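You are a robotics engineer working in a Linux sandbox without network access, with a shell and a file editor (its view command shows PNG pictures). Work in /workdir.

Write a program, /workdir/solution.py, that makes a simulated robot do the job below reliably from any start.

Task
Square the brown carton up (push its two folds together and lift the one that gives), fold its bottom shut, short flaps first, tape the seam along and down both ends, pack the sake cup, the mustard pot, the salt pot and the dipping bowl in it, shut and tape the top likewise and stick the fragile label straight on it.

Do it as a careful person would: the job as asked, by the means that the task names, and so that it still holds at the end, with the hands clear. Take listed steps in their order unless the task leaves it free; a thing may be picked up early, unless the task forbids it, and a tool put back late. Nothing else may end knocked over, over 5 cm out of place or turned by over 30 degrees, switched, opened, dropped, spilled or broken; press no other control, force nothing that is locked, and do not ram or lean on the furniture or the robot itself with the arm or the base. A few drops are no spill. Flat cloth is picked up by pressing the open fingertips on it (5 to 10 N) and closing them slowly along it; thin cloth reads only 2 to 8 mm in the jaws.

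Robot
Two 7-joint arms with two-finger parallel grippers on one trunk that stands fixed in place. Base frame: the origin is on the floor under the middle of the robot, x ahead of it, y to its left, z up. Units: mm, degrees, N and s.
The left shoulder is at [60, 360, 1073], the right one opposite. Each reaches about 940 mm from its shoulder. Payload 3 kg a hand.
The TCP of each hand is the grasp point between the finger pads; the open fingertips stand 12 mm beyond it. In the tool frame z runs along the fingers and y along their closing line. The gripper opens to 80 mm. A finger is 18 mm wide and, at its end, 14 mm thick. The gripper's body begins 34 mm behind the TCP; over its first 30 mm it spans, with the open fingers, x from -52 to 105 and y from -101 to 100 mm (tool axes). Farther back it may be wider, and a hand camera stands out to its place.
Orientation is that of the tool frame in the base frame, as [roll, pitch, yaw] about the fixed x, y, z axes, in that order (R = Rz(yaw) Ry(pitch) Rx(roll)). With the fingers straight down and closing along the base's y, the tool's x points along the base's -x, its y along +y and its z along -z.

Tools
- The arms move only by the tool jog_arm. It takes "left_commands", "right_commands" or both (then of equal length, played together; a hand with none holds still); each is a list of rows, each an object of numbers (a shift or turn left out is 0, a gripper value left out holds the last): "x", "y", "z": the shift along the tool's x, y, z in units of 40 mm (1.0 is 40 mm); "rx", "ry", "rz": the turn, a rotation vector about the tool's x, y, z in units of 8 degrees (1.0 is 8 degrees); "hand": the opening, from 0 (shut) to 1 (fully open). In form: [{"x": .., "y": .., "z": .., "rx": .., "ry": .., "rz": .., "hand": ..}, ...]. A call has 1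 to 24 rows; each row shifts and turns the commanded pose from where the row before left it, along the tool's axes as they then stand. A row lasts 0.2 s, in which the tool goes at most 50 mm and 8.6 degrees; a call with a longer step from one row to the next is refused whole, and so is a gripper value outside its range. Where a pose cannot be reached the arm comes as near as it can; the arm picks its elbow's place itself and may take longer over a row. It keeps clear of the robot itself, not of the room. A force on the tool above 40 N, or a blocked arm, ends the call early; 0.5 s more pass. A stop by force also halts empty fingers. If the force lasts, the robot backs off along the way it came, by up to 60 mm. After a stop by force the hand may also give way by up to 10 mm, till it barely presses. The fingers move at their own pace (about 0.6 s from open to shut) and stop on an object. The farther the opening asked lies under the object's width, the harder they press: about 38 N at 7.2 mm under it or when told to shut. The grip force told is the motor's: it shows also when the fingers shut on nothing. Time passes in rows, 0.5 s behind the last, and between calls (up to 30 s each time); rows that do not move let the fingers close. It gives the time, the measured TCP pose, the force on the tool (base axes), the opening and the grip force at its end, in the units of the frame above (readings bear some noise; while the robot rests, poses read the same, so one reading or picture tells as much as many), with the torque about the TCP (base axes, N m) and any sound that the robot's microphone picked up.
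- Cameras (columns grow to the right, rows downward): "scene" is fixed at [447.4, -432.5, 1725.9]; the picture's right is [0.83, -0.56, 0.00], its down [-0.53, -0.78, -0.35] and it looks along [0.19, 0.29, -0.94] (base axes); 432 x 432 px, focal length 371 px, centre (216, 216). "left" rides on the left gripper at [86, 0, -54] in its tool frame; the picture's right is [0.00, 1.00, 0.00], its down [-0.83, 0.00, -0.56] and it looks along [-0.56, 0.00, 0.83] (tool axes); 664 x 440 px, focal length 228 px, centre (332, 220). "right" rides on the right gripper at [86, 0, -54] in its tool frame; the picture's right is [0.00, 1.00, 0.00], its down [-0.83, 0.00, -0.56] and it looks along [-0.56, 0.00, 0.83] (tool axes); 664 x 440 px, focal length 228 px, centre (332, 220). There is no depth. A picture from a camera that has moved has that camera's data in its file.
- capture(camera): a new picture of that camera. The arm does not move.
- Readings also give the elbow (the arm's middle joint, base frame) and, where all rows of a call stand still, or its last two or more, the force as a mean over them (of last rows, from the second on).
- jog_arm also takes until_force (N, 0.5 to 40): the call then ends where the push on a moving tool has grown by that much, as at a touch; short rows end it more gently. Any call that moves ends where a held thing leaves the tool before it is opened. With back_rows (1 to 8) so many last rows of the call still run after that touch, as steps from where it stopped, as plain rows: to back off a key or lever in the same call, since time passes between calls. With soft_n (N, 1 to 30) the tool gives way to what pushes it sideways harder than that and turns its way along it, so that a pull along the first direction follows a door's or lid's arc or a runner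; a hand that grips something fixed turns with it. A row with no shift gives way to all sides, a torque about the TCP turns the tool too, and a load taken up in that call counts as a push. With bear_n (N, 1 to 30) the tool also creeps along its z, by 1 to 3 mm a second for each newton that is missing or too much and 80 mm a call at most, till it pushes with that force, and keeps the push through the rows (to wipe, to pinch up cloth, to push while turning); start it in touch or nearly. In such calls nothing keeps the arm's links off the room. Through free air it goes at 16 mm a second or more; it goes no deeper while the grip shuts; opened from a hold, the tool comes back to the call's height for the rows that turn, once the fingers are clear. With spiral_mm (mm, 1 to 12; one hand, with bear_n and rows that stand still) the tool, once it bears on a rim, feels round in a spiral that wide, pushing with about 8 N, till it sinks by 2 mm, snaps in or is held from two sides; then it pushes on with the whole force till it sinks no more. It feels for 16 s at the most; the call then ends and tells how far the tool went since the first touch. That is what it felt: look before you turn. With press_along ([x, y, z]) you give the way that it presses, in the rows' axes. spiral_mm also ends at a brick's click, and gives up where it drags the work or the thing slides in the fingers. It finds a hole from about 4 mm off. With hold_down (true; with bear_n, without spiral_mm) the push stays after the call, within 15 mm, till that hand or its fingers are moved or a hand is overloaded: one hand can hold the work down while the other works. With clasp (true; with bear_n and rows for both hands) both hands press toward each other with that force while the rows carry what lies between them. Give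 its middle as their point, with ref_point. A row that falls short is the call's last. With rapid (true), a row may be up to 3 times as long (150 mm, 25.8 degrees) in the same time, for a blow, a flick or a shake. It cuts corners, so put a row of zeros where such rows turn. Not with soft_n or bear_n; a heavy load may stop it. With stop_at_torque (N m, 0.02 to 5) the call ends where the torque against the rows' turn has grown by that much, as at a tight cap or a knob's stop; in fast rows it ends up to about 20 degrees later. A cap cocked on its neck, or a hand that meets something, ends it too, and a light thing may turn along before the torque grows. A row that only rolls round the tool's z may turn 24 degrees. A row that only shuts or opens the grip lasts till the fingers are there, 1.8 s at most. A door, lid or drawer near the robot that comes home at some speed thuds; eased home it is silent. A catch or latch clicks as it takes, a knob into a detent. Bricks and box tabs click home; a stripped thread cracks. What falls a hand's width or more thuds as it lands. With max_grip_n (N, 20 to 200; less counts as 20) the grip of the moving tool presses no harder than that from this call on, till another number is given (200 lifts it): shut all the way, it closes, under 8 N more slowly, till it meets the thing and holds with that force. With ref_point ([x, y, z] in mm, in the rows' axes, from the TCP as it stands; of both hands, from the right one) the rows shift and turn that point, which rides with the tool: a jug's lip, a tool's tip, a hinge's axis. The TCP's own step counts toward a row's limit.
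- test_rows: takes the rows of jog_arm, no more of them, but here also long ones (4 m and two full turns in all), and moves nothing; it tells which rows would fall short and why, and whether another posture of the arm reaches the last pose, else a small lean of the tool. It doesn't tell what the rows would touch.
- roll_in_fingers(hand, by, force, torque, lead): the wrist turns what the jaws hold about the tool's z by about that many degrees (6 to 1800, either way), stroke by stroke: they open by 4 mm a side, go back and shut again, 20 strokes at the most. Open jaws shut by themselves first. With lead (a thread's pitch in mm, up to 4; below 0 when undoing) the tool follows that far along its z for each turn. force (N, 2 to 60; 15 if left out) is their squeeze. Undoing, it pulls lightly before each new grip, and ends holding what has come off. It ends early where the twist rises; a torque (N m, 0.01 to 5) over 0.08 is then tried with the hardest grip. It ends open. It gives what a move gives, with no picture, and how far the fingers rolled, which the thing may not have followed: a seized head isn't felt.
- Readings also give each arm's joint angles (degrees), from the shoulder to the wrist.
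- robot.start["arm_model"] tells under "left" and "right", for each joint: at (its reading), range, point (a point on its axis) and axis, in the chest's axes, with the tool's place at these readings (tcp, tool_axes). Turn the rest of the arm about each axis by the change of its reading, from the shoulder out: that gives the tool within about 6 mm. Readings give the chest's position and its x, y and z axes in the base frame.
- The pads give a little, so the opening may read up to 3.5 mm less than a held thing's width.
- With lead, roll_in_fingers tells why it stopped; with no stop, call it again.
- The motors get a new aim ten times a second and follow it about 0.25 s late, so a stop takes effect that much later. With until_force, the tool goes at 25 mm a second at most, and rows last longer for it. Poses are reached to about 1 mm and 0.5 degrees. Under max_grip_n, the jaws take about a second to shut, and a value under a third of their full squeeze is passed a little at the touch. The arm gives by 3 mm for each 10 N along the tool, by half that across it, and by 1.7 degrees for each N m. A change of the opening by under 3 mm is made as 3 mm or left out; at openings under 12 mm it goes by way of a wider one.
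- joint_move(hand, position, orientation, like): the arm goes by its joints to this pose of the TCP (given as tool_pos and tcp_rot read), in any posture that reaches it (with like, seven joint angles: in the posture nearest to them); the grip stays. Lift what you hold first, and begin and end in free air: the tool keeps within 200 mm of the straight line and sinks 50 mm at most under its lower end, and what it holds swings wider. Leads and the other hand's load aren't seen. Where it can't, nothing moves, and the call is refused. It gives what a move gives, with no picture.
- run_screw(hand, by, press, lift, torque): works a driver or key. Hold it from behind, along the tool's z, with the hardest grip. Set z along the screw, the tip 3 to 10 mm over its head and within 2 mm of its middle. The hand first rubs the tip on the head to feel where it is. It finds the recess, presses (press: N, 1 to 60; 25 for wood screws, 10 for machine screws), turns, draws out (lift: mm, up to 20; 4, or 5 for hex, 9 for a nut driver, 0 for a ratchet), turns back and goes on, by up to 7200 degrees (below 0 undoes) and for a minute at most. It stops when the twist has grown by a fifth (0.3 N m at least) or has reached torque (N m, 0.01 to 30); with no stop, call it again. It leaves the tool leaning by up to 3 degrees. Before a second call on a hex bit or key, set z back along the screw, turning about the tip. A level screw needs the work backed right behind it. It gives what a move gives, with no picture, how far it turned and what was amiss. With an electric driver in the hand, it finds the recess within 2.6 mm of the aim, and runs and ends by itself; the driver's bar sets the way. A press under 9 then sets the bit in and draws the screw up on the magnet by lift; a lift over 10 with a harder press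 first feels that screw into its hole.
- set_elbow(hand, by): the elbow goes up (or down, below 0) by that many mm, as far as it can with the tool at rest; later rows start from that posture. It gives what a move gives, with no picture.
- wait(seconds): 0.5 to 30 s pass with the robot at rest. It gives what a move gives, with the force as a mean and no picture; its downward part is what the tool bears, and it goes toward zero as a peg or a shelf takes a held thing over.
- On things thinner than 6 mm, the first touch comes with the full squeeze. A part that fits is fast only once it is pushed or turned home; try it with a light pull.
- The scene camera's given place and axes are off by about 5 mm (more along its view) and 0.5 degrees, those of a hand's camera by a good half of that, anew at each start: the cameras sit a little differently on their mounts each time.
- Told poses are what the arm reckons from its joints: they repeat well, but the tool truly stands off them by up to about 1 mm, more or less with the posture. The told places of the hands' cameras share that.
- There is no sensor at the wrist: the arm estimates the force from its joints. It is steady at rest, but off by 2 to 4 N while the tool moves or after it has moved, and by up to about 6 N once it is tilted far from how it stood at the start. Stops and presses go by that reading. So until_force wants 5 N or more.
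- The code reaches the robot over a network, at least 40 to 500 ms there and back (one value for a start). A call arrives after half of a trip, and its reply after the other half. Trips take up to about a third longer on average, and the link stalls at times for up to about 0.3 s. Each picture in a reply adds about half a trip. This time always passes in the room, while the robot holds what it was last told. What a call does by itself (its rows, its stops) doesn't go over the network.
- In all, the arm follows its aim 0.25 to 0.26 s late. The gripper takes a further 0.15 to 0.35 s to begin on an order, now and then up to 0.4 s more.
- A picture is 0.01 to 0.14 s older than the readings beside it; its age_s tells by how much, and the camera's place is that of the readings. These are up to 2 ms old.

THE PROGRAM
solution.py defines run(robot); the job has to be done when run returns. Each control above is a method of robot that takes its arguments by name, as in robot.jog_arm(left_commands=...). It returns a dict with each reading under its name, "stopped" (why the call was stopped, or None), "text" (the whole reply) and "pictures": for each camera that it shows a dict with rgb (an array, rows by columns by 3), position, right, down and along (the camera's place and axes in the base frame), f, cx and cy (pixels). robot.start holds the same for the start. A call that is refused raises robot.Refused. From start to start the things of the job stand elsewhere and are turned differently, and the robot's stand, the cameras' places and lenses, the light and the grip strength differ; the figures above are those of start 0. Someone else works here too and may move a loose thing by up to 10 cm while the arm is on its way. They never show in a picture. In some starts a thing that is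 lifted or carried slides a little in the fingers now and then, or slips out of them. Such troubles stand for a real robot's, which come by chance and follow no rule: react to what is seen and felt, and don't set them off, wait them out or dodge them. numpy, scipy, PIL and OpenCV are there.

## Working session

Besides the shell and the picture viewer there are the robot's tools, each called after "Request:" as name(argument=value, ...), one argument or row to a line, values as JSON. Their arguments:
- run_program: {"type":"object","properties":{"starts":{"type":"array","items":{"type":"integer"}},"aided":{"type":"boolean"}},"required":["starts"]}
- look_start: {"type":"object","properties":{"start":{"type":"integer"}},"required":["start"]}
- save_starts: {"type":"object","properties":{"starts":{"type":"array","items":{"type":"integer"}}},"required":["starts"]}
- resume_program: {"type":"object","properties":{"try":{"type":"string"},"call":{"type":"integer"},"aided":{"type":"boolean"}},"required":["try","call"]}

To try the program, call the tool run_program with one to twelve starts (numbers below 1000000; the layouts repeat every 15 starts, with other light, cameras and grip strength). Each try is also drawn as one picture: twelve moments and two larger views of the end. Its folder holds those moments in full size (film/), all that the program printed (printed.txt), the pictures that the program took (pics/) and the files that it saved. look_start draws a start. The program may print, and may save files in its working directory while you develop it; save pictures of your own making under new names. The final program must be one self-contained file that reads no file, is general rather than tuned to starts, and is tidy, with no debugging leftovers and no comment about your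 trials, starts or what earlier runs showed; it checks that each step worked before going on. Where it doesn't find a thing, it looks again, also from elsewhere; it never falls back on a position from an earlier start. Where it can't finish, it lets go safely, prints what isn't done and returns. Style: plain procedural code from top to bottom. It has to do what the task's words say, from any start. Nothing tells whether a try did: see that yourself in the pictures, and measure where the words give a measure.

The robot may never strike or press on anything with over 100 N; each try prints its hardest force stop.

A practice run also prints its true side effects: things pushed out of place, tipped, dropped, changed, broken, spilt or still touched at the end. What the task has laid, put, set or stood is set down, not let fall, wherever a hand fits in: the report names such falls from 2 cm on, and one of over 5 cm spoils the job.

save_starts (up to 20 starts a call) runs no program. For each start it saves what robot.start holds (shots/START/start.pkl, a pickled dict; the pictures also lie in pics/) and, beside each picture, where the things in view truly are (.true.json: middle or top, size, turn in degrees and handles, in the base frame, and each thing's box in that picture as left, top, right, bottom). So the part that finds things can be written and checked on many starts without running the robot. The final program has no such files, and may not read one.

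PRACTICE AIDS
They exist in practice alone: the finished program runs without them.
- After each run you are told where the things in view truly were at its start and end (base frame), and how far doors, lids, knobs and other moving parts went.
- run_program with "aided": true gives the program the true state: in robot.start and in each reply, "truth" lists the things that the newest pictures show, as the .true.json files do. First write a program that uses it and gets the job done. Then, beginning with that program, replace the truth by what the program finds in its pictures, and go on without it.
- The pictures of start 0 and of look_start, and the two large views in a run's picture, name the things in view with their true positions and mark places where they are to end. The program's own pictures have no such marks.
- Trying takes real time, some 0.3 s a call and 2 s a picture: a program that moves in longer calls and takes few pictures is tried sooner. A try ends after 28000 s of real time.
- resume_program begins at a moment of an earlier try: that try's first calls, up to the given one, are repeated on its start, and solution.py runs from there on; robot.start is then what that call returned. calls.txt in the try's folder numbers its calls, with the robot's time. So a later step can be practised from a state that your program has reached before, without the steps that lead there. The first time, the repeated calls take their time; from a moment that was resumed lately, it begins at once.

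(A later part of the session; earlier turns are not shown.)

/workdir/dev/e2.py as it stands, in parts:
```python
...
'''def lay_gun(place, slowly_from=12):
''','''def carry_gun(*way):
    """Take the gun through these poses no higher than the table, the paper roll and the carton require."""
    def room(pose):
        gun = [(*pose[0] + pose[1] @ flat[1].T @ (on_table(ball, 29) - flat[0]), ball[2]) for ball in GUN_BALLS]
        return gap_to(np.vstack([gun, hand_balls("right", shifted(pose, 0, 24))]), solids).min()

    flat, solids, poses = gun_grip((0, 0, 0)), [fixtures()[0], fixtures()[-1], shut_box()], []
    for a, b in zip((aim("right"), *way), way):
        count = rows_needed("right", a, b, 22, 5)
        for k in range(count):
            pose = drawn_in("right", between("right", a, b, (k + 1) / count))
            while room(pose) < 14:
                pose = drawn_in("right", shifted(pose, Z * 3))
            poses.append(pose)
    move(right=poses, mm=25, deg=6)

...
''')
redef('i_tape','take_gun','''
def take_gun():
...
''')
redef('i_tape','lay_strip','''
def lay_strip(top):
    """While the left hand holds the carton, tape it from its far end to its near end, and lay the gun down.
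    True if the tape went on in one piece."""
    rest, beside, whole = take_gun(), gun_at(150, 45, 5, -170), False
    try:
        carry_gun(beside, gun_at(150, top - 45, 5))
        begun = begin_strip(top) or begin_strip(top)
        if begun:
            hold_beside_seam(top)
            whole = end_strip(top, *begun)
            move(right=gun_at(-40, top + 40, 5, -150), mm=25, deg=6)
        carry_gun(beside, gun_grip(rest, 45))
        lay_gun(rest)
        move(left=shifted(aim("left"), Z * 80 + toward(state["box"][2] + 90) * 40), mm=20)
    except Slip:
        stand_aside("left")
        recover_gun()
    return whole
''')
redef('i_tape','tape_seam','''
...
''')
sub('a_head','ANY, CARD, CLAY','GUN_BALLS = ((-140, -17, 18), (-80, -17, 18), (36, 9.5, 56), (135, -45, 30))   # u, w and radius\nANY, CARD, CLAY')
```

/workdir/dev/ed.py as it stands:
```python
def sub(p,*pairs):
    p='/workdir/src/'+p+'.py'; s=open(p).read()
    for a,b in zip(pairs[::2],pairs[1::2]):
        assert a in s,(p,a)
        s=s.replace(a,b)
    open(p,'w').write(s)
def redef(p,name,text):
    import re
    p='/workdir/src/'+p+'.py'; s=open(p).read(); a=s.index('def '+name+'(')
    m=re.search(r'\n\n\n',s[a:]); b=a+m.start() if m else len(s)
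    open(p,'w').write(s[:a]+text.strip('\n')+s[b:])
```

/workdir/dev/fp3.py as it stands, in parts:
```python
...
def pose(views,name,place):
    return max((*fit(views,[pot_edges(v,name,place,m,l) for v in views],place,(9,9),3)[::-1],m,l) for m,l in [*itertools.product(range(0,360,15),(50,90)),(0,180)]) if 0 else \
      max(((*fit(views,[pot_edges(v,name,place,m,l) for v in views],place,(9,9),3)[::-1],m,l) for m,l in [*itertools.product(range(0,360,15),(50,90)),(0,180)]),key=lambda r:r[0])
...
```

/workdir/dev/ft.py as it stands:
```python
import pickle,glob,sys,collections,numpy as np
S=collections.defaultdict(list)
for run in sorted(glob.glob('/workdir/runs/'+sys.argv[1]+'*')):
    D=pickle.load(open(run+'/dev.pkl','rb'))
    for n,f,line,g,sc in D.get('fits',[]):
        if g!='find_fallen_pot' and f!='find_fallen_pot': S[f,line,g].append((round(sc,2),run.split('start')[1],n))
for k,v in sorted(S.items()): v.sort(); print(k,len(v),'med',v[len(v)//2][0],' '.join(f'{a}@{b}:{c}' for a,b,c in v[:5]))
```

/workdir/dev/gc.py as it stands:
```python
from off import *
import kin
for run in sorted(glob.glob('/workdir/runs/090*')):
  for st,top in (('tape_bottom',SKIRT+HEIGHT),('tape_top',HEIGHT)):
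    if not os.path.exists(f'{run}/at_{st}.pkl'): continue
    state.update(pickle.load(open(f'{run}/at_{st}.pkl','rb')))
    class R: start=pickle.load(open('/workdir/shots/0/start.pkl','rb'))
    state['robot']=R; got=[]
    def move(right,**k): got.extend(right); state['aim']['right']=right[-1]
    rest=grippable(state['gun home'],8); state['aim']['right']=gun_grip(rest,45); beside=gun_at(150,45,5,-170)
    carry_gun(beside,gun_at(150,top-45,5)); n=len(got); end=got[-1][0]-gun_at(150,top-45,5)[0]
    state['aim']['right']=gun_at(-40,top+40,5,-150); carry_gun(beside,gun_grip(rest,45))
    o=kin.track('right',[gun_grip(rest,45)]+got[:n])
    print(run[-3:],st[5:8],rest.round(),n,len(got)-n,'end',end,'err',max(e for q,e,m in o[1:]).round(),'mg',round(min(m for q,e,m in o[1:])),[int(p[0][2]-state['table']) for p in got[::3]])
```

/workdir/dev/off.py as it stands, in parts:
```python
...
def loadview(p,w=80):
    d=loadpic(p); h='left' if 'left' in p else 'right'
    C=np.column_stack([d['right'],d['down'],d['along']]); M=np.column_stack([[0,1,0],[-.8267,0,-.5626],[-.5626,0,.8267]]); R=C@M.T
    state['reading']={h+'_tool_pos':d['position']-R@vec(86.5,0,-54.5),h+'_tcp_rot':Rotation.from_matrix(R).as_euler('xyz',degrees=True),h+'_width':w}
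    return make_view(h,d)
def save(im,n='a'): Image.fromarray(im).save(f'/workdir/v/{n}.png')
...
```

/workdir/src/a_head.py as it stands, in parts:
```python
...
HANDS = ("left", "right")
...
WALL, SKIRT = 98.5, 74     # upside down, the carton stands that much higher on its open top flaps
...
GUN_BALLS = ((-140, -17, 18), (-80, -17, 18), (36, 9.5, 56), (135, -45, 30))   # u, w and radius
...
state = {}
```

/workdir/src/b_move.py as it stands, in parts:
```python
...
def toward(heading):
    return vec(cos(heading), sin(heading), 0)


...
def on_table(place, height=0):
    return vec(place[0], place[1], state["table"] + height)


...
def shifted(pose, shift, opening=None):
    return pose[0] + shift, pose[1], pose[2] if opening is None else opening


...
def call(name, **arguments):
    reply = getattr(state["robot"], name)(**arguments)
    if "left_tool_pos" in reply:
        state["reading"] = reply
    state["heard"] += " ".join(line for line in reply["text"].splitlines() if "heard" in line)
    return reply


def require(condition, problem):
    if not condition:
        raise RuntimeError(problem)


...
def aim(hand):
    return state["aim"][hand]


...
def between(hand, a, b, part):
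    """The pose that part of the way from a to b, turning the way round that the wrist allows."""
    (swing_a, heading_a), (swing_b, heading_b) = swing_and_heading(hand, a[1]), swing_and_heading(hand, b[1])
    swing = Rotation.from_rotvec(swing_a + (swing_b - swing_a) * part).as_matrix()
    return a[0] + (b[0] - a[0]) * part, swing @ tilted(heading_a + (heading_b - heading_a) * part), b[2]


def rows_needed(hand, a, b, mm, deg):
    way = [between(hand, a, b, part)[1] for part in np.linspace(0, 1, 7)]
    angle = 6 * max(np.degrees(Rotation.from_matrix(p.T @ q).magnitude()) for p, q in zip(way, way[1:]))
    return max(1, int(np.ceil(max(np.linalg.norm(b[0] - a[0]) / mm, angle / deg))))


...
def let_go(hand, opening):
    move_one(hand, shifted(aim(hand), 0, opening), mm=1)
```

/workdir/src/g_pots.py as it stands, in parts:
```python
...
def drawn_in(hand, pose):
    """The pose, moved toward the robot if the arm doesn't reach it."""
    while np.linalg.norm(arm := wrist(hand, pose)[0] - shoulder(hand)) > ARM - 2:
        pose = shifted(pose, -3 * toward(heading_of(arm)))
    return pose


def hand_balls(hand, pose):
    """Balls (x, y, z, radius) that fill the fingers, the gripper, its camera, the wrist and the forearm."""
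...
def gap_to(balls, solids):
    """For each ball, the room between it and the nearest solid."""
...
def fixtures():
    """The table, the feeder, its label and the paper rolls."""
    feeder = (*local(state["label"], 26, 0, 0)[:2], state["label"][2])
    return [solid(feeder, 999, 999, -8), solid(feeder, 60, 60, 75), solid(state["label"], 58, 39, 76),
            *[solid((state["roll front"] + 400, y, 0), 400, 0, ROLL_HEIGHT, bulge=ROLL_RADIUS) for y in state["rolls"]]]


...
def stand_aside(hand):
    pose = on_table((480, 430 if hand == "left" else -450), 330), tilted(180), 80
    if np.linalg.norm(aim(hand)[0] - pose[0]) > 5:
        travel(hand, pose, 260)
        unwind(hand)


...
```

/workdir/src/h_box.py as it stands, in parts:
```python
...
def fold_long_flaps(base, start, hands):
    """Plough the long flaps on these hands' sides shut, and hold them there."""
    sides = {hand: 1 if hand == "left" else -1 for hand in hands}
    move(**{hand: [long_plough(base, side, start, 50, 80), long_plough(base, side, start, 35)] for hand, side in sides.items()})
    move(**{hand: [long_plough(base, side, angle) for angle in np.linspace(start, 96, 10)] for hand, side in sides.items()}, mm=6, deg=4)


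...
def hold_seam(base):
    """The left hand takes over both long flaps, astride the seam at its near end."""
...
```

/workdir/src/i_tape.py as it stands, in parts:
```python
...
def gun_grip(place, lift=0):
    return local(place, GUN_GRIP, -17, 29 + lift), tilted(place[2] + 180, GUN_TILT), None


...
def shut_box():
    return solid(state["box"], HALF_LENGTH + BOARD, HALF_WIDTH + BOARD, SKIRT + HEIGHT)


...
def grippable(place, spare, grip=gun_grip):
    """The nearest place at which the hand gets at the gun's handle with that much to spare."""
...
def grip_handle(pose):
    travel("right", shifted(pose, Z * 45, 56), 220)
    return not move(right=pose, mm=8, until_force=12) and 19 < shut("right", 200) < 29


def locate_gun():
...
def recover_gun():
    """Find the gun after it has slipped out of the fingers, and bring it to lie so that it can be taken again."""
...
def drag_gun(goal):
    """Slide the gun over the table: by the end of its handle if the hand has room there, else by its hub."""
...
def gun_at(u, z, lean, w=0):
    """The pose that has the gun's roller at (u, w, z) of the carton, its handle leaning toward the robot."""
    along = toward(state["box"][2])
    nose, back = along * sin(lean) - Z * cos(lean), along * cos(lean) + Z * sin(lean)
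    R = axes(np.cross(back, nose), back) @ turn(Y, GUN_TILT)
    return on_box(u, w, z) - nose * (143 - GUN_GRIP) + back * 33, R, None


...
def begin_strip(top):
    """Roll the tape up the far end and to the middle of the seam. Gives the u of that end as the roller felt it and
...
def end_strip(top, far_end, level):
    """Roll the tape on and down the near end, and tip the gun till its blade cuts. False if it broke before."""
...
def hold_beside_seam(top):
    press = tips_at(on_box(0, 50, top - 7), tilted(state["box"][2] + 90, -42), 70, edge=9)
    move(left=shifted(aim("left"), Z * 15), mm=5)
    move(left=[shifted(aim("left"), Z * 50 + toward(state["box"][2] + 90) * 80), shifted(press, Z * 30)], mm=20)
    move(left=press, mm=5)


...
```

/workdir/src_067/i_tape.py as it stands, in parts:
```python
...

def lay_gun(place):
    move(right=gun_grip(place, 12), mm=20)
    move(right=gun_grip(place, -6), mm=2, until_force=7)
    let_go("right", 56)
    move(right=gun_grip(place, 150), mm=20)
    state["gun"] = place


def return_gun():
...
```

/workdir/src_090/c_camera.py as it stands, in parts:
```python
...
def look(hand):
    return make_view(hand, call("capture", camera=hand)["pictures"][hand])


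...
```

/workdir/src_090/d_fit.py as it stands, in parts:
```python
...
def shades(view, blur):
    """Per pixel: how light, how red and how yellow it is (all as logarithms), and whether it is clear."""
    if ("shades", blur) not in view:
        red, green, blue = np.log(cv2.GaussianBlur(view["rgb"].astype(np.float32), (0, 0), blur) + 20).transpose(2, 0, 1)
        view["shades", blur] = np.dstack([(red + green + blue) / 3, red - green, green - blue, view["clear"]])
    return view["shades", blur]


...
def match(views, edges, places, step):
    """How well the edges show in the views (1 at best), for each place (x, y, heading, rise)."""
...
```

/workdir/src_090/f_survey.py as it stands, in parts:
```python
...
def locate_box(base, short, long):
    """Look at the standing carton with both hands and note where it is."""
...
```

```bash
cd /workdir/dev; cat > e3.py <<'EOF'
from ed import *
redef('i_tape','carry_gun','''
def carry_gun(*way):
    """Take the gun through these poses no higher than the table, the paper roll and the carton require."""
    def room(pose):
        gun = [(*pose[0] + pose[1] @ flat[1].T @ (on_table(ball, 29) - flat[0]), ball[2]) for ball in GUN_BALLS]
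        return gap_to(np.vstack([gun, hand_balls("right", shifted(pose, 0, 24))]), solids).min()

    flat, solids, poses = gun_grip((0, 0, 0)), [fixtures()[0], fixtures()[-1], shut_box()], []
    for a, b in zip((aim("right"), *way), way):
        count = rows_needed("right", a, b, 22, 5)
        poses += [between("right", a, b, (k + 1) / count) for k in range(count)]
    lifts = [next(up for up in itertools.count(0, 3) if room(drawn_in("right", shifted(pose, Z * up))) > 10) for pose in poses]
    lifts = [max(lifts[max(k - 1, 0):k + 2]) for k in range(len(poses))]
    move(right=[drawn_in("right", shifted(pose, Z * up)) for pose, up in zip(poses, lifts)], mm=25, deg=6)
''')
redef('i_tape','lay_gun','''
def lay_gun(place):
    carry_gun(gun_at(*GUN_UPRIGHT), gun_grip(place, 35))
    move(right=gun_grip(place, -6), mm=2, until_force=9)
    let_go("right", 56)
    move(right=gun_grip(place, 150), mm=20)
    state["gun"] = place
''')
redef('i_tape','take_gun','''
def take_gun(top):
    """Bring the gun to the carton's far end, anew if it slides in the fingers. Gives the place to put it back in."""
    def handle_pixels():
        shade = shades(look("right"), 1.5)[280:380, 200:460]
        return shade[..., 1] - shade[..., 2] > 0.3

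    for attempt in range(8):
        place = locate_gun()
        if (grippable(place, 3) != place).any():
            drag_gun(grippable(place, 12))
        elif not grip_handle(gun_grip(place)):
            let_go("right", 56)
        else:
            rest, before = grippable(state["gun home"], 8), handle_pixels()
            state["taken at"]["right"] = gun_grip(rest)
            try:
                move(right=gun_grip(place, 35), mm=10)
            except Slip:
                recover_gun()
                continue
            carry_gun(gun_at(*GUN_UPRIGHT), gun_at(150, top - 45, 5))
            if attempt > 2 or (before != handle_pixels()).sum() < 0.25 * before.sum():
                return rest
            lay_gun(rest)
    raise RuntimeError("the tape gun could not be picked up")
''')
redef('i_tape','lay_strip','''
def lay_strip(top):
    """While the left hand holds the carton, tape it from its far end to its near end, and lay the gun down.
    True if the tape went on in one piece."""
    whole = False
    try:
        rest = take_gun(top)
        begun = begin_strip(top) or begin_strip(top)
        if begun:
            hold_beside_seam(top)
            whole = end_strip(top, *begun)
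            move(right=gun_at(-40, top + 40, 5, -150), mm=25, deg=6)
        lay_gun(rest)
        move(left=shifted(aim("left"), Z * 80 + toward(state["box"][2] + 90) * 40), mm=20)
    except Slip:
        stand_aside("left")
        recover_gun()
    return whole
''')
sub('a_head','# u, w and radius\n','# u, w and radius\nGUN_UPRIGHT = (150, 45, 5, -170)   # where the gun is turned upright beside the carton, see gun_at\n')
EOF
python3 e3.py; sed -i "s/^    def move(right,\*\*k): \(.*\)$/    def move(right,**k): \1\n    G['move']=move/; s/gun_grip(rest,45)/gun_grip(rest,35)/g" gc.py; mv gc.py gcar.py; python3 gcar.py
```

```text
110 bot [ 772. -446.   19.] 39 42 end [0. 0. 0.] err 0.0 mg 54 [69, 85, 102, 118, 134, 151, 167, 183, 199, 216, 237, 266, 296, 387, 343, 299, 256, 221, 205, 189, 172, 156, 140, 123, 107, 91, 74]
111 bot [ 793. -497.   -2.] 36 39 end [0. 0. 0.] err 0.0 mg 53 [70, 88, 106, 124, 142, 160, 178, 196, 215, 237, 266, 296, 387, 343, 299, 256, 221, 203, 184, 166, 148, 130, 112, 94, 76]
112 bot [ 737. -658.    9.] 38 41 end [0. 0. 0.] err 0.0 mg 54 [69, 86, 103, 120, 137, 154, 170, 187, 204, 221, 247, 276, 306, 372, 328, 285, 241, 215, 199, 182, 165, 148, 131, 114, 97, 80, 64]
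112 top [ 737. -658.    9.] 37 39 end [0. 0. 0.] err 0.0 mg 54 [69, 86, 103, 120, 137, 154, 170, 187, 204, 221, 231, 236, 242, 297, 267, 237, 215, 199, 182, 165, 148, 131, 114, 97, 80, 64]
113 bot [ 782. -591.   34.] 41 44 end [0. 0. 0.] err 0.0 mg 48 [69, 84, 99, 114, 130, 145, 160, 176, 191, 206, 222, 247, 276, 306, 372, 328, 285, 241, 216, 201, 186, 171, 155, 140, 125, 109, 94, 79, 64]
113 top [ 782. -591.   34.] 40 42 end [0. 0. 0.] err 0.0 mg 48 [69, 84, 99, 114, 130, 145, 160, 176, 191, 206, 222, 231, 236, 242, 297, 267, 237, 216, 201, 186, 171, 155, 140, 125, 109, 94, 79, 64]
114 bot [ 793. -551.   24.] 40 43 end [0. 0. 0.] err 0.0 mg 50 [69, 85, 100, 116, 132, 148, 164, 179, 195, 211, 227, 257, 286, 316, 358, 314, 270, 227, 211, 195, 179, 164, 148, 132, 116, 100, 85, 69]
114 top [ 793. -551.   24.] 39 41 end [0. 0. 0.] err 0.0 mg 50 [69, 85, 100, 116, 132, 148, 164, 179, 195, 211, 227, 233, 238, 317, 287, 257, 227, 211, 195, 179, 164, 148, 132, 116, 100, 85, 69]
115 bot [ 757. -601.   34.] 41 44 end [0. 0. 0.] err 0.0 mg 51 [69, 84, 99, 114, 130, 145, 160, 176, 191, 206, 222, 247, 276, 306, 372, 328, 285, 241, 216, 201, 186, 171, 155, 140, 125, 109, 94, 79, 64]
116 bot [ 752. -601.   30.] 41 44 end [0. 0. 0.] err 0.0 mg 52 [69, 84, 99, 114, 130, 145, 160, 176, 191, 206, 222, 247, 276, 306, 372, 328, 285, 241, 216, 201, 186, 171, 155, 140, 125, 109, 94, 79, 64]
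116 top [ 752. -601.   30.] 40 42 end [0. 0. 0.] err 0.0 mg 52 [69, 84, 99, 114, 130, 145, 160, 176, 191, 206, 222, 231, 236, 242, 297, 267, 237, 216, 201, 186, 171, 155, 140, 125, 109, 94, 79, 64]
117 bot [ 785. -421.   -9.] 35 38 end [0. 0. 0.] err 0.0 mg 49 [70, 149, 185, 216, 238, 251, 183, 202, 220, 247, 276, 306, 372, 328, 285, 241, 214, 195, 176, 248, 232, 207, 176, 133, 64]
117 top [ 785. -421.   -9.] 34 36 end [0. 0. 0.] err 0.0 mg 49 [70, 149, 185, 216, 235, 248, 183, 202, 220, 231, 236, 242, 297, 267, 237, 214, 195, 176, 248, 229, 207, 173, 133, 64]
118 bot [ 823. -467.    1.] 37 40 end [0. 0. 0.] err 0.0 mg 52 [69, 87, 104, 122, 139, 157, 174, 192, 209, 227, 257, 286, 316, 358, 314, 270, 227, 209, 192, 174, 157, 139, 122, 104, 87, 69]
118 top [ 823. -467.    1.] 36 38 end [0. 0. 0.] err 0.0 mg 52 [69, 87, 104, 122, 139, 157, 174, 192, 209, 227, 233, 238, 317, 287, 257, 227, 209, 192, 174, 157, 139, 122, 104, 87, 69]
119 bot [ 903. -603.  -16.] 34 37 end [0. 0. 0.] err 0.0 mg 28 [70, 90, 109, 129, 148, 168, 191, 207, 227, 257, 286, 316, 358, 314, 270, 227, 207, 191, 168, 148, 129, 109, 90, 70]
119 top [ 903. -603.  -16.] 33 35 end [0. 0. 0.] err 0.0 mg 28 [70, 90, 109, 129, 148, 171, 191, 207, 227, 233, 238, 317, 287, 257, 227, 207, 191, 171, 148, 129, 109, 90, 70]
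121 bot [ 855. -586.  -13.] 35 38 end [0. 0. 0.] err 0.0 mg 44 [70, 89, 107, 126, 145, 164, 186, 202, 220, 247, 276, 306, 372, 328, 285, 241, 214, 198, 179, 158, 139, 120, 101, 82, 64]
```

```bash
cd /workdir; dev/build from=090_start117,090_start119,090_start115:tape_bottom last=tape_bottom
```

```text
resume 090_start115 call 119
resume 090_start117 call 101
resume 090_start119 call 112
built 1827
```

Request:
resume_program(
  try="090_start117",
  call=101,
  aided=true,
)

```text
start 117: the program ran to its end; ended at 435 s after 61 calls; force stops 0; side effects: none; picture: runs/093_start117/film.png
truly, at the start (base frame, mm): brown carton middle [736.0, -35.0, 742.0], turned -82.0 degrees; sake cup middle [728.0, 129.0, 760.0], turned 131.0 degrees; brown carton inside top [692.0, -41.0, 818.0], turned -82.0 degrees; mustard pot middle [748.0, 405.0, 761.0], turned -166.0 degrees; salt pot middle [661.0, 399.0, 759.0], turned -73.0 degrees; dipping bowl middle [656.0, 264.0, 757.0], turned 8.0 degrees; fragile label middle [873.0, 322.0, 815.0], turned -120.0 degrees; brown carton back bottom flap middle [668.0, -196.0, 751.0], turned to 0.0 degrees (shut 90.0, open 0.0); brown carton back wall middle [756.0, -184.0, 751.0], turned to 178.0 degrees (shut 90.0, open 0.0); brown carton front bottom flap middle [648.0, -47.0, 742.0], turned to 0.0 degrees (shut 90.0, open 0.0); brown carton left bottom flap middle [648.0, -17.0, 748.0], turned to 0.0 degrees (shut 90.0, open 0.0); brown carton back top flap middle [844.0, -172.0, 751.0], turned to 0.0 degrees (shut 90.0, open 0.0); brown carton left wall middle [732.0, -5.0, 748.0], turned to 2.0 degrees (shut 90.0, open 0.0); brown carton front top flap middle [824.0, -23.0, 742.0], turned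 to 0.0 degrees (shut 90.0, open 0.0); brown carton left top flap middle [816.0, 6.0, 748.0], turned to 0.0 degrees (shut 90.0, open 0.0); red tape gun middle [784.0, -420.0, 769.0], turned -10.0 degrees
truly, at the end (base frame, mm): brown carton middle [645.0, -251.0, 866.0], turned -21.0 degrees; sake cup middle [726.0, 180.0, 760.0], turned 161.0 degrees; brown carton inside top [672.0, -179.0, 911.0], turned -21.0 degrees; mustard pot middle [748.0, 334.0, 761.0], turned -165.0 degrees; salt pot middle [661.0, 399.0, 759.0], turned -73.0 degrees; dipping bowl middle [656.0, 264.0, 757.0], turned 8.0 degrees; fragile label middle [873.0, 322.0, 815.0], turned -120.0 degrees; brown carton left bottom flap middle [610.0, -157.0, 913.0], turned to 90.1 degrees (shut 90.0, open 0.0); brown carton front bottom flap middle [659.0, -215.0, 917.0], turned to 90.2 degrees (shut 90.0, open 0.0); brown carton back bottom flap middle [692.0, -145.0, 917.0], turned to 90.3 degrees (shut 90.0, open 0.0); brown carton left wall middle [575.0, -142.0, 866.0], turned to 87.4 degrees (shut 90.0, open 0.0); brown carton back wall middle [705.0, -109.0, 866.0], turned to 92.6 degrees (shut 90.0, open 0.0); brown carton right bottom flap middle [740.0, -203.0, 913.0], turned to 90.0 degrees (shut 90.0, open 0.0); brown carton right wall middle [775.0, -218.0, 866.0], turned to 87.4 degrees (shut 90.0, open 0.0); brown carton left top flap middle [575.0, -142.0, 782.0], turned to 0.0 degrees (shut 90.0, open 0.0); brown carton front top flap middle [645.0, -251.0, 778.0], turned to 0.0 degrees (shut 90.0, open 0.0)
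truly, parts that move: brown carton back bottom flap turns from 90 (shut) to 0 (open) degrees: 0 at the start, -0.1 to 90.3 on the way, 90.3 at the end; brown carton back wall turns from 90 (shut) to 0 (open) degrees: 178 at the start, 45.5 to 178 on the way, 92.6 at the end; brown carton front bottom flap turns from 90 (shut) to 0 (open) degrees: 0 at the start, -0.1 to 90.3 on the way, 90.2 at the end; brown carton left bottom flap turns from 90 (shut) to 0 (open) degrees: 0 at the start, 0 to 147.9 on the way, 90.1 at the end; brown carton back top flap turns from 90 (shut) to 0 (open) degrees: 0 at the start, 0 to 2.1 on the way, 2.1 at the end; brown carton left wall turns from 90 (shut) to 0 (open) degrees: 2 at the start, 2 to 134.5 on the way, 87.4 at the end; brown carton front top flap turns from 90 (shut) to 0 (open) degrees: 0 at the start, -0.1 to 1.3 on the way, 0 at the end; brown carton left top flap turns from 90 (shut) to 0 (open) degrees: 0 at the start, 0 to 0 on the way, 0 at the end
OK to tape_bottom 162
```

Request:
resume_program(
  try="090_start115",
  call=119,
  aided=true,
)

```text
start 115: the program ran to its end; ended at 549 s after 94 calls; force stops 0; side effects: none; picture: runs/094_start115/film.png
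truly, at the start (base frame, mm): brown carton middle [758.0, -144.0, 742.0], turned -90.0 degrees; sake cup middle [721.0, 102.0, 760.0], turned 0.0 degrees; brown carton inside top [713.0, -144.0, 818.0], turned -90.0 degrees; mustard pot middle [783.0, 21.0, 761.0], turned 158.0 degrees; salt pot middle [767.0, 193.0, 759.0], turned 63.0 degrees; dipping bowl middle [639.0, 199.0, 757.0], turned 67.0 degrees; fragile label middle [898.0, 83.0, 815.0], turned -98.0 degrees; brown carton back bottom flap middle [668.0, -294.0, 751.0], turned to 0.0 degrees (shut 90.0, open 0.0); brown carton right bottom flap middle [671.0, -324.0, 744.0], turned to -0.0 degrees (shut 90.0, open 0.0); brown carton front bottom flap middle [669.0, -144.0, 742.0], turned to 0.0 degrees (shut 90.0, open 0.0); brown carton back wall middle [756.0, -294.0, 751.0], turned to 178.0 degrees (shut 90.0, open 0.0); brown carton left bottom flap middle [673.0, -114.0, 748.0], turned to 0.0 degrees (shut 90.0, open 0.0); brown carton left wall middle [758.0, -114.0, 748.0], turned to 2.0 degrees (shut 90.0, open 0.0); brown carton back top flap middle [845.0, -295.0, 751.0], turned to 0.0 degrees (shut 90.0, open 0.0); label feeder middle [924.0, 80.0, 777.0], turned -98.0 degrees; brown carton front top flap middle [846.0, -145.0, 742.0], turned to 0.0 degrees (shut 90.0, open 0.0)
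truly, at the end (base frame, mm): brown carton middle [645.0, -250.0, 866.0], turned -19.0 degrees; sake cup middle [747.0, 84.0, 760.0], turned -1.0 degrees; brown carton inside top [671.0, -178.0, 911.0], turned -19.0 degrees; mustard pot middle [641.0, 73.0, 761.0], turned -10.0 degrees; salt pot middle [724.0, 170.0, 759.0], turned 63.0 degrees; dipping bowl middle [639.0, 199.0, 757.0], turned 67.0 degrees; fragile label middle [898.0, 83.0, 815.0], turned -98.0 degrees; brown carton left bottom flap middle [609.0, -157.0, 913.0], turned to 90.0 degrees (shut 90.0, open 0.0); brown carton front bottom flap middle [658.0, -214.0, 917.0], turned to 90.2 degrees (shut 90.0, open 0.0); brown carton back bottom flap middle [690.0, -144.0, 917.0], turned to 90.3 degrees (shut 90.0, open 0.0); brown carton left wall middle [573.0, -143.0, 866.0], turned to 87.5 degrees (shut 90.0, open 0.0); brown carton back wall middle [702.0, -108.0, 866.0], turned to 92.5 degrees (shut 90.0, open 0.0); brown carton right bottom flap middle [739.0, -200.0, 913.0], turned to 90.0 degrees (shut 90.0, open 0.0); brown carton right wall middle [775.0, -214.0, 866.0], turned to 87.5 degrees (shut 90.0, open 0.0); brown carton front top flap middle [645.0, -250.0, 778.0], turned to 0.2 degrees (shut 90.0, open 0.0); brown carton left top flap middle [573.0, -143.0, 782.0], turned to 0.0 degrees (shut 90.0, open 0.0)
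truly, parts that move: brown carton back bottom flap turns from 90 (shut) to 0 (open) degrees: 0 at the start, 0 to 90.3 on the way, 90.3 at the end; brown carton right bottom flap turns from 90 (shut) to 0 (open) degrees: -0 at the start, -0 to 146.4 on the way, 90 at the end; brown carton front bottom flap turns from 90 (shut) to 0 (open) degrees: 0 at the start, -0.2 to 90.3 on the way, 90.2 at the end; brown carton back wall turns from 90 (shut) to 0 (open) degrees: 178 at the start, 45 to 178 on the way, 92.5 at the end; brown carton left bottom flap turns from 90 (shut) to 0 (open) degrees: 0 at the start, 0 to 145.9 on the way, 90 at the end; brown carton left wall turns from 90 (shut) to 0 (open) degrees: 2 at the start, 2 to 135 on the way, 87.5 at the end; brown carton back top flap turns from 90 (shut) to 0 (open) degrees: 0 at the start, -0.1 to 1.8 on the way, 1.7 at the end; brown carton front top flap turns from 90 (shut) to 0 (open) degrees: 0 at the start, 0 to 1.7 on the way, 0.2 at the end
OK to tape_bottom 213
```

```bash
cd /workdir; W=160 N=75 dev/lg 094_start115; cat > dev/hp.py <<'EOF'
from off import *
for run in sorted(glob.glob('/workdir/runs/'+sys.argv[1]+'*')):
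    L=[l for l in open(run+'/log.txt') if re.match(r'\d+ \S+ cap ',l)]; P=sorted(p for p in glob.glob(run+'/pics/*.png') if not os.path.basename(p).startswith('000'))[-len(L):]
    o=[];prev=None
    for k,(l,p) in enumerate(zip(L,P)):
        if 'handle_pixels' in l:
            sh=shades(loadview(p,24),1.5)[280:380,200:460]; m=sh[...,1]-sh[...,2]>0.3
            if prev is not None and prev[0]==k-1: o.append(f"{l.split()[0]}:{(m!=prev[1]).sum()/prev[1].sum():.2f}"); prev=None
            else: prev=k,m
    print(run[14:],*o)
EOF
cd dev; python3 hp.py 093; python3 hp.py 094
```

```text
t0 1798834715.7219026
picked 119
== tape_bottom 119
120 look_from:1 R[-1,0,-1]w80 C[644,-254,866]/-20/90 lw=88 bowl[639,199,757] labe[898,83,815]/-98 must[641,73,761] cup[747,84,760] salt[724,170,759]
find_gun [] -> [ 755.8 -629.8 33.4]
122 drag:8 R[-1,1,0]w40 gun[756,-630,769]/33
123 drag:9 R[-1,0,-1]w40 TOUCH21 bb=88 fb=88
124 drag:9 L[-3,-2,6]w21
125 drag:10 R[0,-3,5]w40 gun[757,-599,769]/33
OFF right [ 1.5 -0.3 3.4]
126 drag:11 R[0,1,-1]w40 gun[756,-598,769]/33
127 look_from:1 R[-1,1,0]w80
find_gun [] -> [ 756.1 -597.8 33.5]
129 grip_handle:1 R[0,0,0]w57
130 grip_handle:2 R[-1,0,0]w57
131 grip_handle:2 R[0,0,0]w22 gun[756,-597,769]/33
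133 take_gun:16 R[-1,-1,-4]w22 gun[755,-597,803]/33
134 carry_gun:12 R[-1,0,-4]w22 gun[796,-470,909]/-34t72
135 carry_gun:12 R[-1,-1,-4]w22 gun[848,-258,986]/-17t90
137 carry_gun:12 R[-2,1,-4]w22 gun[824,-539,884]/-25t51
138 carry_gun:12 R[-2,0,-4]w22 gun[787,-582,817]/33t1
139 lay_gun:2 R[-1,0,-3]w22 gun[787,-581,775]/33t1
140 lay_gun:3 R[0,0,0]w56 gun[787,-580,769]/33
141 lay_gun:4 R[-2,0,0]w56
142 look_from:1 R[0,1,0]w80
find_gun [] -> [ 786.2 -580.5 33.2]
144 grip_handle:1 R[-1,0,0]w56
145 grip_handle:2 R[0,1,1]w56
146 grip_handle:2 R[-2,2,2]w22 gun[786,-579,769]/33
148 take_gun:16 R[-1,0,-5]w22 gun[786,-579,804]/33
149 carry_gun:12 R[-2,-1,-4]w22 gun[803,-465,909]/-34t71
150 carry_gun:12 R[-2,-2,-3]w22 gun[848,-245,1021]/-22t90
152 carry_gun:12 R[-2,-1,-3]w22 gun[809,-505,890]/-24t52
153 carry_gun:12 R[-1,1,-4]w22 gun[787,-580,804]/33
154 lay_gun:2 R[-1,-1,-2]w22 TOUCH21 gun[787,-580,769]/33
155 lay_gun:2 L[-1,-3,6]w21
156 lay_gun:3 R[-1,-1,0]w56
157 lay_gun:4 R[-1,0,-1]w56
158 look_from:1 R[-1,0,-1]w80
find_gun [] -> [ 787.1 -579.4 33.1]
160 grip_handle:1 R[-1,0,1]w56
161 grip_handle:2 R[1,0,1]w56
162 grip_handle:2 R[1,1,0]w22 gun[786,-579,769]/33
164 take_gun:16 R[0,0,-3]w22 gun[787,-579,804]/33
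165 carry_gun:12 R[-2,-1,-4]w22 gun[803,-467,909]/-34t72
166 carry_gun:12 R[-2,-2,-3]w22 gun[848,-247,1022]/-15t90
167 begin_strip:3 R[-2,-2,-3]w22 gun[833,-242,1022]/-15t90
168 feel_wall:5 R[-2,-2,-3]w22 gun[830,-241,1022]/-15t90
169 feel_wall:5 R[-2,-3,-3]w22 gun[828,-239,1022]/-15t90
170 feel_wall:5 R[-2,-3,-4]w22 gun[825,-239,1022]/-15t91
171 feel_wall:5 R[-2,-2,-3]w22 gun[824,-239,1023]/-15t90
172 feel_wall:5 R[-1,-3,-4]w22 gun[822,-238,1022]/-15t91
173 feel_wall:5 R[0,-3,-4]w22 gun[820,-238,1023]/-15t91
174 feel_wall:5 R[2,-4,-3]w22 gun[819,-237,1023]/-16t90
175 feel_wall:5 R[3,-4,-4]w22 heard: rip C[644,-254,867]/-20/90 gun[818,-237,1024]/-16t90
OFF right [ 0.6 -2.5 1.7]
feel_wall [] -> 116
176 begin_strip:10 R[0,-2,-2]w22 heard: rip C[644,-254,866]/-20/90 gun[816,-236,1068]/-14t91
177 begin_strip:11 R[-1,-2,5]w22 heard: rip gun[766,-218,1080]/-19t90
OFF right [-0.6 -1.1 2.5]
178 begin_strip:15 R[-1,-2,7]w22
OFF right [-0.8 -1.1 3.5]
179 begin_strip:15 R[-1,-2,9]w22
OFF right [-1.1 -1. 4.5]
180 begin_strip:16 R[0,-2,8]w22 heard: rip, rip, rip gun[682,-188,1080]/-19t90
OFF right [-0.7 -2.4 4.2]
begin_strip [] -> (np.int64(110), 184.5)
181 hold_beside_seam:2 L[-2,-2,-3]w21
182 hold_beside_seam:3 L[0,-3,-2]w70
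183 hold_beside_seam:4 L[-4,-2,8]w70 gun[681,-188,1080]/-19t90
OFF left [ 0.9 -0.5 5.7]
184 end_strip:3 R[-2,-1,5]w22 heard: rip, rip, rip gun[487,-117,1050]/-20t90
OFF right [-1.2 -1.5 1.9]
185 end_strip:5 L[-4,-3,14]w70 R[-2,-1,-3]w22 gun[435,-98,994]/-20t90
OFF left [ 1.2 -0.3 9.6]
093_start117 111:0.16
094_start115 136:1.54 151:0.57
```

```bash
cd /workdir/dev; cat > hp2.py <<'EOF'
from off import *
T=[]
for r in sys.argv[1:]:
  for run in sorted(glob.glob('/workdir/runs/'+r+'*')):
    L=[l for l in open(run+'/log.txt') if re.match(r'\d+ \S+ cap ',l)]; P=sorted(p for p in glob.glob(run+'/pics/*.png') if not os.path.basename(p).startswith('000'))[-len(L):]
    for l,p in zip(L,P):
        if 'handle_pixels' in l:
            v=loadview(p,24); sh=shades(v,1.5)[280:380,200:460]; m=sh[...,1]-sh[...,2]>0.3
            im=v['rgb'][140:400,182:482].copy(); cv2.drawContours(im,cv2.findContours(m.astype(np.uint8),cv2.RETR_LIST,cv2.CHAIN_APPROX_NONE)[0],-1,(0,255,0),1,offset=(18,140)); T.append(im)
T=T[:8]
while len(T)%4: T.append(T[0]*0)
save(np.vstack([np.hstack(T[k:k+4]) for k in range(0,len(T),4)]))
EOF
python3 hp2.py 093 094
```

```text
(no output)
```

View /workdir/v/a.png

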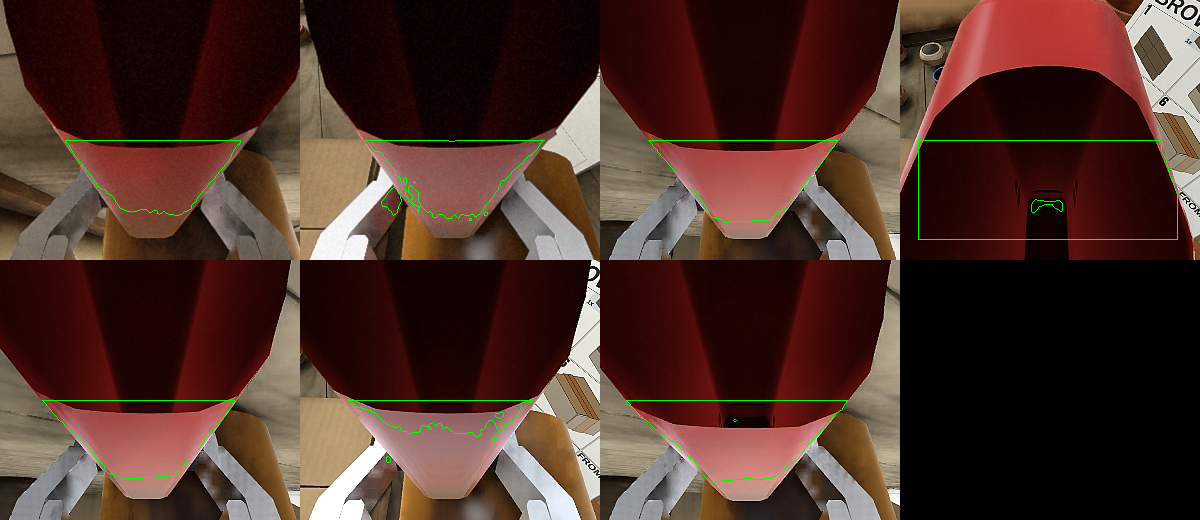

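```bash
cd /workdir/dev; cat > hp3.py <<'EOF'
from off import *
T=[];U=[]
for r in sys.argv[1:]:
  for run in sorted(glob.glob('/workdir/runs/'+r+'*')):
    L=[l for l in open(run+'/log.txt') if re.match(r'\d+ \S+ cap ',l)]; P=sorted(p for p in glob.glob(run+'/pics/*.png') if not os.path.basename(p).startswith('000'))[-len(L):]
    for l,p in zip(L,P):
        if 'handle_pixels' in l:
            v=loadview(p,24); sh=shades(v,1.0)[290:420,232:432]; d=sh[...,1]-sh[...,2]
            T.append(v['rgb'][290:420,232:432]); U.append(cv2.applyColorMap(np.clip(128+d*400,0,255).astype(np.uint8),cv2.COLORMAP_JET)[...,::-1])
save(np.vstack([np.hstack(T[:6]),np.hstack(U[:6])]))
EOF
python3 hp3.py 093 094
```

```text
(no output)
```

View /workdir/v/a.png

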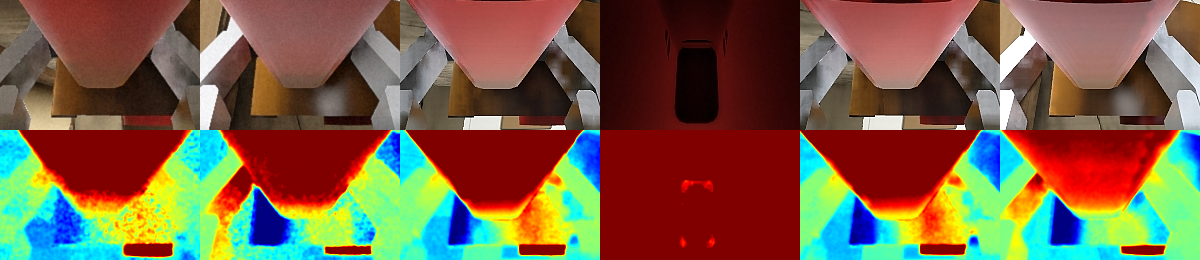

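```bash
cd /workdir/dev; cat > hp.py <<'EOF'
from off import *
R=[]
for r in sys.argv[1:]:
  for run in sorted(glob.glob('/workdir/runs/'+r+'*')):
    A=open(run+'/log.txt').read().split('\n'); L=[l for l in A if re.match(r'\d+ \S+ cap ',l)]; P=sorted(p for p in glob.glob(run+'/pics/*.png') if not os.path.basename(p).startswith('000'))[-len(L):]
    prev=None
    for k,(l,p) in enumerate(zip(L,P)):
        if 'handle_pixels' in l:
            sh=shades(loadview(p,24),1.5); d=sh[...,1]-sh[...,2]; m=[d[280:380,200:460]>0.3,d[270:345,180:480]>0.17]
            if prev is not None and prev[0]==k-1:
                sl=re.findall(r'SLID red tape gun (\[.*?\])',' '.join(A[A.index(prev[2]):A.index(l)+1]))
                R.append((*[round((a!=b).sum()/b.sum(),2) for a,b in zip(m,prev[1])][::-1],run[14:].replace('_start',':'),l.split()[0],*sl)); prev=None
            else: prev=k,m,l
R.sort(reverse=True); print(len(R),'median',R[len(R)//2])
for x in R[:int(os.environ.get('N',12))]: print(*x)
EOF
python3 hp.py 085 088 090 093 094
```

```text
74 median (np.float64(0.02), np.float64(0.04), '088:67', '342')
0.75 1.54 094:115 136
0.27 0.37 085:49 372
0.26 0.33 085:49 359
0.23 0.29 085:49 108
0.21 0.27 085:49 385
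0.18 0.24 085:49 121
0.14 0.19 085:48 93
0.12 0.17 088:65 115
0.12 0.17 085:48 320
0.06 0.13 088:65 97
0.05 0.57 094:115 151
0.05 0.15 085:50 100
```

```bash
cd /workdir/dev; python3 - <<'EOF'
from ed import *
sub('i_tape','[280:380, 200:460]','[270:345, 180:480]','shade[..., 2] > 0.3','shade[..., 2] > 0.17',
'if attempt > 2 or (before != handle_pixels()).sum() < 0.25 * before.sum():','if (before != handle_pixels()).sum() < (0.2 + 0.04 * attempt) * before.sum():')
EOF
cat > x_refold.py <<'EOF'

def refold_top():
    stand_aside("left")
    stand_aside("right")
    call("wait", seconds=30); call("wait", seconds=30)
    locate_box(0, 90, 90)
    fold_long_flaps(0, 20, HANDS)
    hold_seam(0)
def refold_bottom():
    stand_aside("left")
    stand_aside("right")
    call("wait", seconds=30); call("wait", seconds=30)
    locate_box(SKIRT, 90, 90)
    fold_long_flaps(SKIRT, 20, HANDS)
    hold_seam(SKIRT)
STEPS=[refold_bottom,tape_bottom,refold_top,tape_top]
EOF
cd ..; dev/build from=090_start117,090_start119,090_start114:tape_top:refold_top add=x_refold.py
```

```text
resume 090_start114 call 313
resume 090_start117 call 328
resume 090_start119 call 337
built 1843
```

Request:
resume_program(
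  try="090_start117",
  call=328,
  aided=true,
)

```text
start 117: the program ran to its end; ended at 1128 s after 71 calls; force stops 0; side effects: none; picture: runs/095_start117/film.png
truly, at the start (base frame, mm): brown carton middle [736.0, -35.0, 742.0], turned -82.0 degrees; sake cup middle [728.0, 129.0, 760.0], turned 131.0 degrees; brown carton inside top [692.0, -41.0, 818.0], turned -82.0 degrees; mustard pot middle [748.0, 405.0, 761.0], turned -166.0 degrees; salt pot middle [661.0, 399.0, 759.0], turned -73.0 degrees; dipping bowl middle [656.0, 264.0, 757.0], turned 8.0 degrees; fragile label middle [873.0, 322.0, 815.0], turned -120.0 degrees; brown carton back bottom flap middle [668.0, -196.0, 751.0], turned to 0.0 degrees (shut 90.0, open 0.0); brown carton back wall middle [756.0, -184.0, 751.0], turned to 178.0 degrees (shut 90.0, open 0.0); brown carton front bottom flap middle [648.0, -47.0, 742.0], turned to 0.0 degrees (shut 90.0, open 0.0); brown carton left bottom flap middle [648.0, -17.0, 748.0], turned to 0.0 degrees (shut 90.0, open 0.0); brown carton back top flap middle [844.0, -172.0, 751.0], turned to 0.0 degrees (shut 90.0, open 0.0); brown carton left wall middle [732.0, -5.0, 748.0], turned to 2.0 degrees (shut 90.0, open 0.0); brown carton front top flap middle [824.0, -23.0, 742.0], turned to 0.0 degrees (shut 90.0, open 0.0); brown carton left top flap middle [816.0, 6.0, 748.0], turned to 0.0 degrees (shut 90.0, open 0.0); red tape gun middle [784.0, -420.0, 769.0], turned -10.0 degrees
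truly, at the end (base frame, mm): brown carton middle [651.0, -249.0, 792.0], turned 159.0 degrees; fragile label middle [873.0, 322.0, 815.0], turned -120.0 degrees; brown carton right top flap middle [612.0, -150.0, 839.0], turned to 90.0 degrees (shut 90.0, open 0.0); brown carton front top flap middle [664.0, -213.0, 843.0], turned to 90.2 degrees (shut 90.0, open 0.0); brown carton back top flap middle [686.0, -139.0, 843.0], turned to 90.3 degrees (shut 90.0, open 0.0); brown carton right wall middle [575.0, -138.0, 792.0], turned to 87.5 degrees (shut 90.0, open 0.0); brown carton left top flap middle [739.0, -202.0, 839.0], turned to 90.0 degrees (shut 90.0, open 0.0); brown carton back wall middle [700.0, -103.0, 792.0], turned to 92.5 degrees (shut 90.0, open 0.0); brown carton left wall middle [775.0, -214.0, 792.0], turned to 87.5 degrees (shut 90.0, open 0.0); red tape gun middle [785.0, -420.0, 769.0], turned -9.0 degrees
truly, parts that move: brown carton back bottom flap turns from 90 (shut) to 0 (open) degrees: 0 at the start, 0 to 90.3 on the way, 90 at the end; brown carton back wall turns from 90 (shut) to 0 (open) degrees: 178 at the start, 92.5 to 178 on the way, 92.5 at the end; brown carton front bottom flap turns from 90 (shut) to 0 (open) degrees: 0 at the start, 0 to 90.3 on the way, 90 at the end; brown carton left bottom flap turns from 90 (shut) to 0 (open) degrees: 0 at the start, 0 to 90 on the way, 89.7 at the end; brown carton back top flap turns from 90 (shut) to 0 (open) degrees: 0 at the start, -89.4 to 90.3 on the way, 90.3 at the end; brown carton left wall turns from 90 (shut) to 0 (open) degrees: 2 at the start, 2 to 87.5 on the way, 87.5 at the end; brown carton front top flap turns from 90 (shut) to 0 (open) degrees: 0 at the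 start, 0 to 90.3 on the way, 90.2 at the end; brown carton left top flap turns from 90 (shut) to 0 (open) degrees: 0 at the start, -59.9 to 126 on the way, 90 at the end
OK to tape_top 399
```

```bash
cd /workdir; W=160 N=32 dev/lg 095_start117; cd dev; python3 ft.py 095; python3 hp.py 095
```

```text
t0 1798835765.2346659
picked 328
== refold_top 328
329 stand_aside:3 L[0,0,-1]w80 C[650,-252,792]/159/90 bt=53 lt=89 lw=88 bowl[729,-243,765] labe[873,322,815]/-120 must[593,-179,769] gun[786,-422,769]/-9 cup[65
331 refold_top:3 L[2,0,-1]w80 R[1,1,-2]w80
332 refold_top:3 L[2,0,-1]w80 R[1,1,-2]w80
333 look_from_stations:1 L[1,0,0]w80 R[-1,0,-1]w80
334 unwind:6 L[2,1,0]w80 R[-1,1,-1]w80
335 look_from_stations:4 cap left ft=53 rt=89
find_box [] -> (([ 674.6, -180.6, -20.8]), (0.6154555695630856)) true [ 674.5 -179.5 -21. ]
337 fold_long_flaps:3 L[0,0,1]w70 R[0,0,0]w70
338 fold_long_flaps:4 L[0,1,8]w70 R[-1,-1,8]w70 bt=90 ft=90 lt=90 rt=90
OFF left [1. 0.5 3.6]
OFF right [-0.5 -1.1 3.1]
339 hold_seam:6 L[0,1,8]w70 R[-1,-1,8]w70 bowl[729,-243,764]
340 hold_seam:7 L[1,0,-1]w19 bt=53 bowl[729,-243,765]
341 hold_seam:8 L[0,1,10]w19 bt=90 bowl[729,-243,764]
OFF left [ 0.2 -0.4 4.1]
342 hold_seam:9 R[0,1,1]w70 bowl[729,-243,765]
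== tape_top 342
343 look_from:1 R[0,1,0]w80
find_gun [] -> [ 785.2 -422.1 -9.5]
345 grip_handle:1 R[2,1,0]w56
346 grip_handle:2 R[1,0,-1]w56
347 grip_handle:2 R[0,0,2]w22
349 take_gun:16 R[1,0,-5]w22 gun[786,-422,804]/-9
350 carry_gun:12 R[0,1,-5]w22 gun[794,-420,911]/-47t75
351 carry_gun:12 R[0,1,-3]w22 gun[850,-246,949]/-22t90
353 begin_strip:3 R[2,1,-3]w22 gun[836,-241,949]/-22t90
354 feel_wall:5 R[0,2,-4]w22 gun[833,-240,949]/-22t90
355 feel_wall:5 R[2,1,-2]w22 gun[831,-239,949]/-22t90
356 feel_wall:5 R[2,2,-4]w22 gun[829,-238,949]/-22t90
('find_gun', 423, 'w') 1 med 0.86 0.86@117:344
('find_gun', 426, 'w') 1 med 0.91 0.91@117:344
('fit_faces', 547, '<genexpr>') 22 med 0.62 0.53@117:336 0.54@117:336 0.55@117:336 0.56@117:336 0.57@117:336
('fit_faces', 547, 'find_box') 2 med 0.68 0.56@117:336 0.68@117:393
1 median (np.float64(0.06), np.float64(0.1), '095:117', '352')
0.06 0.1 095:117 352
```

View /workdir/runs/095_start117/film.png

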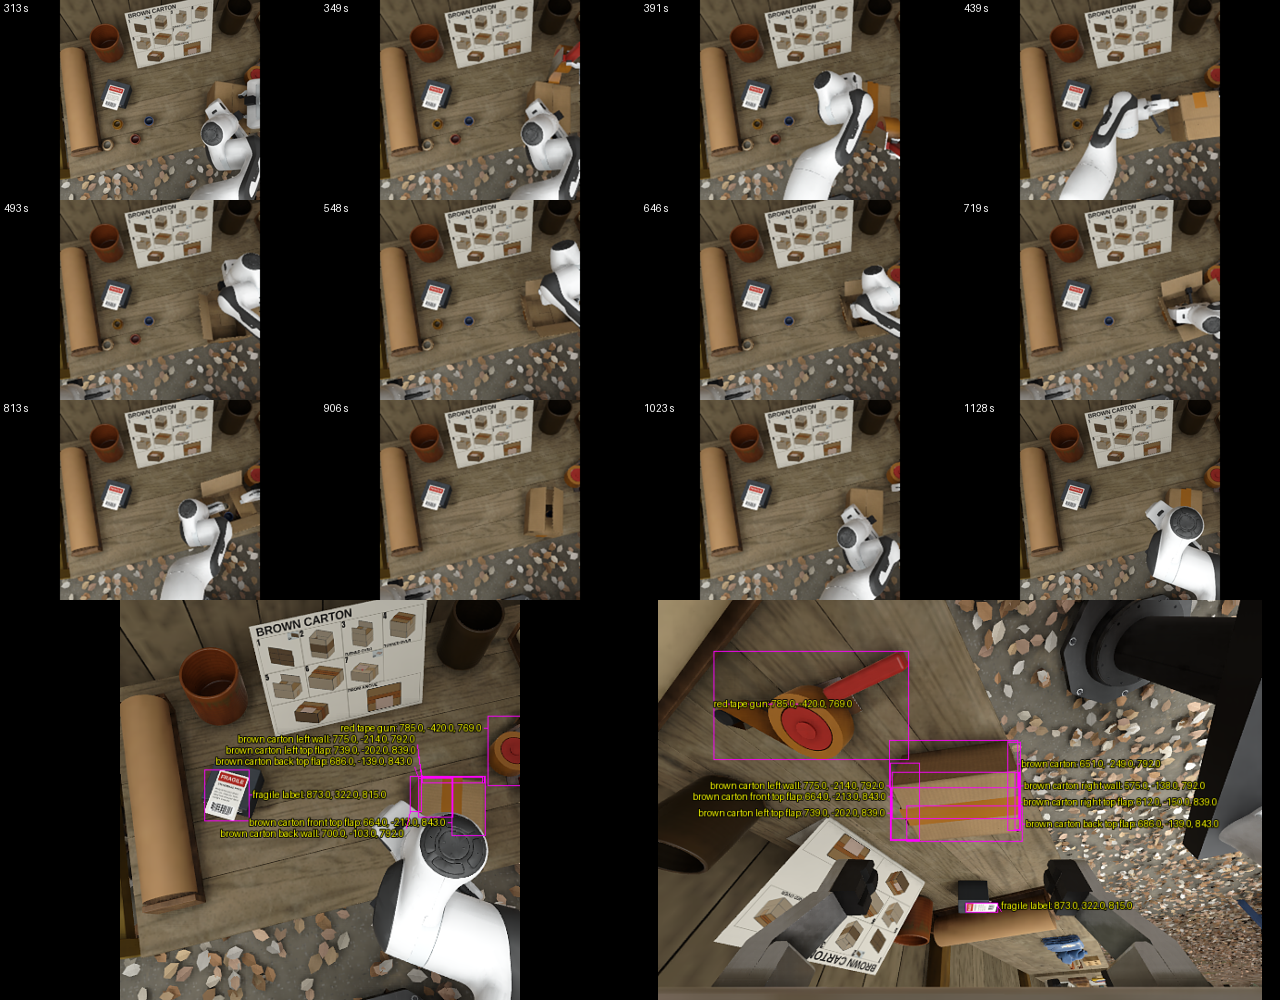

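```bash
cd /workdir; dev/build
```

```text
built 1827
```

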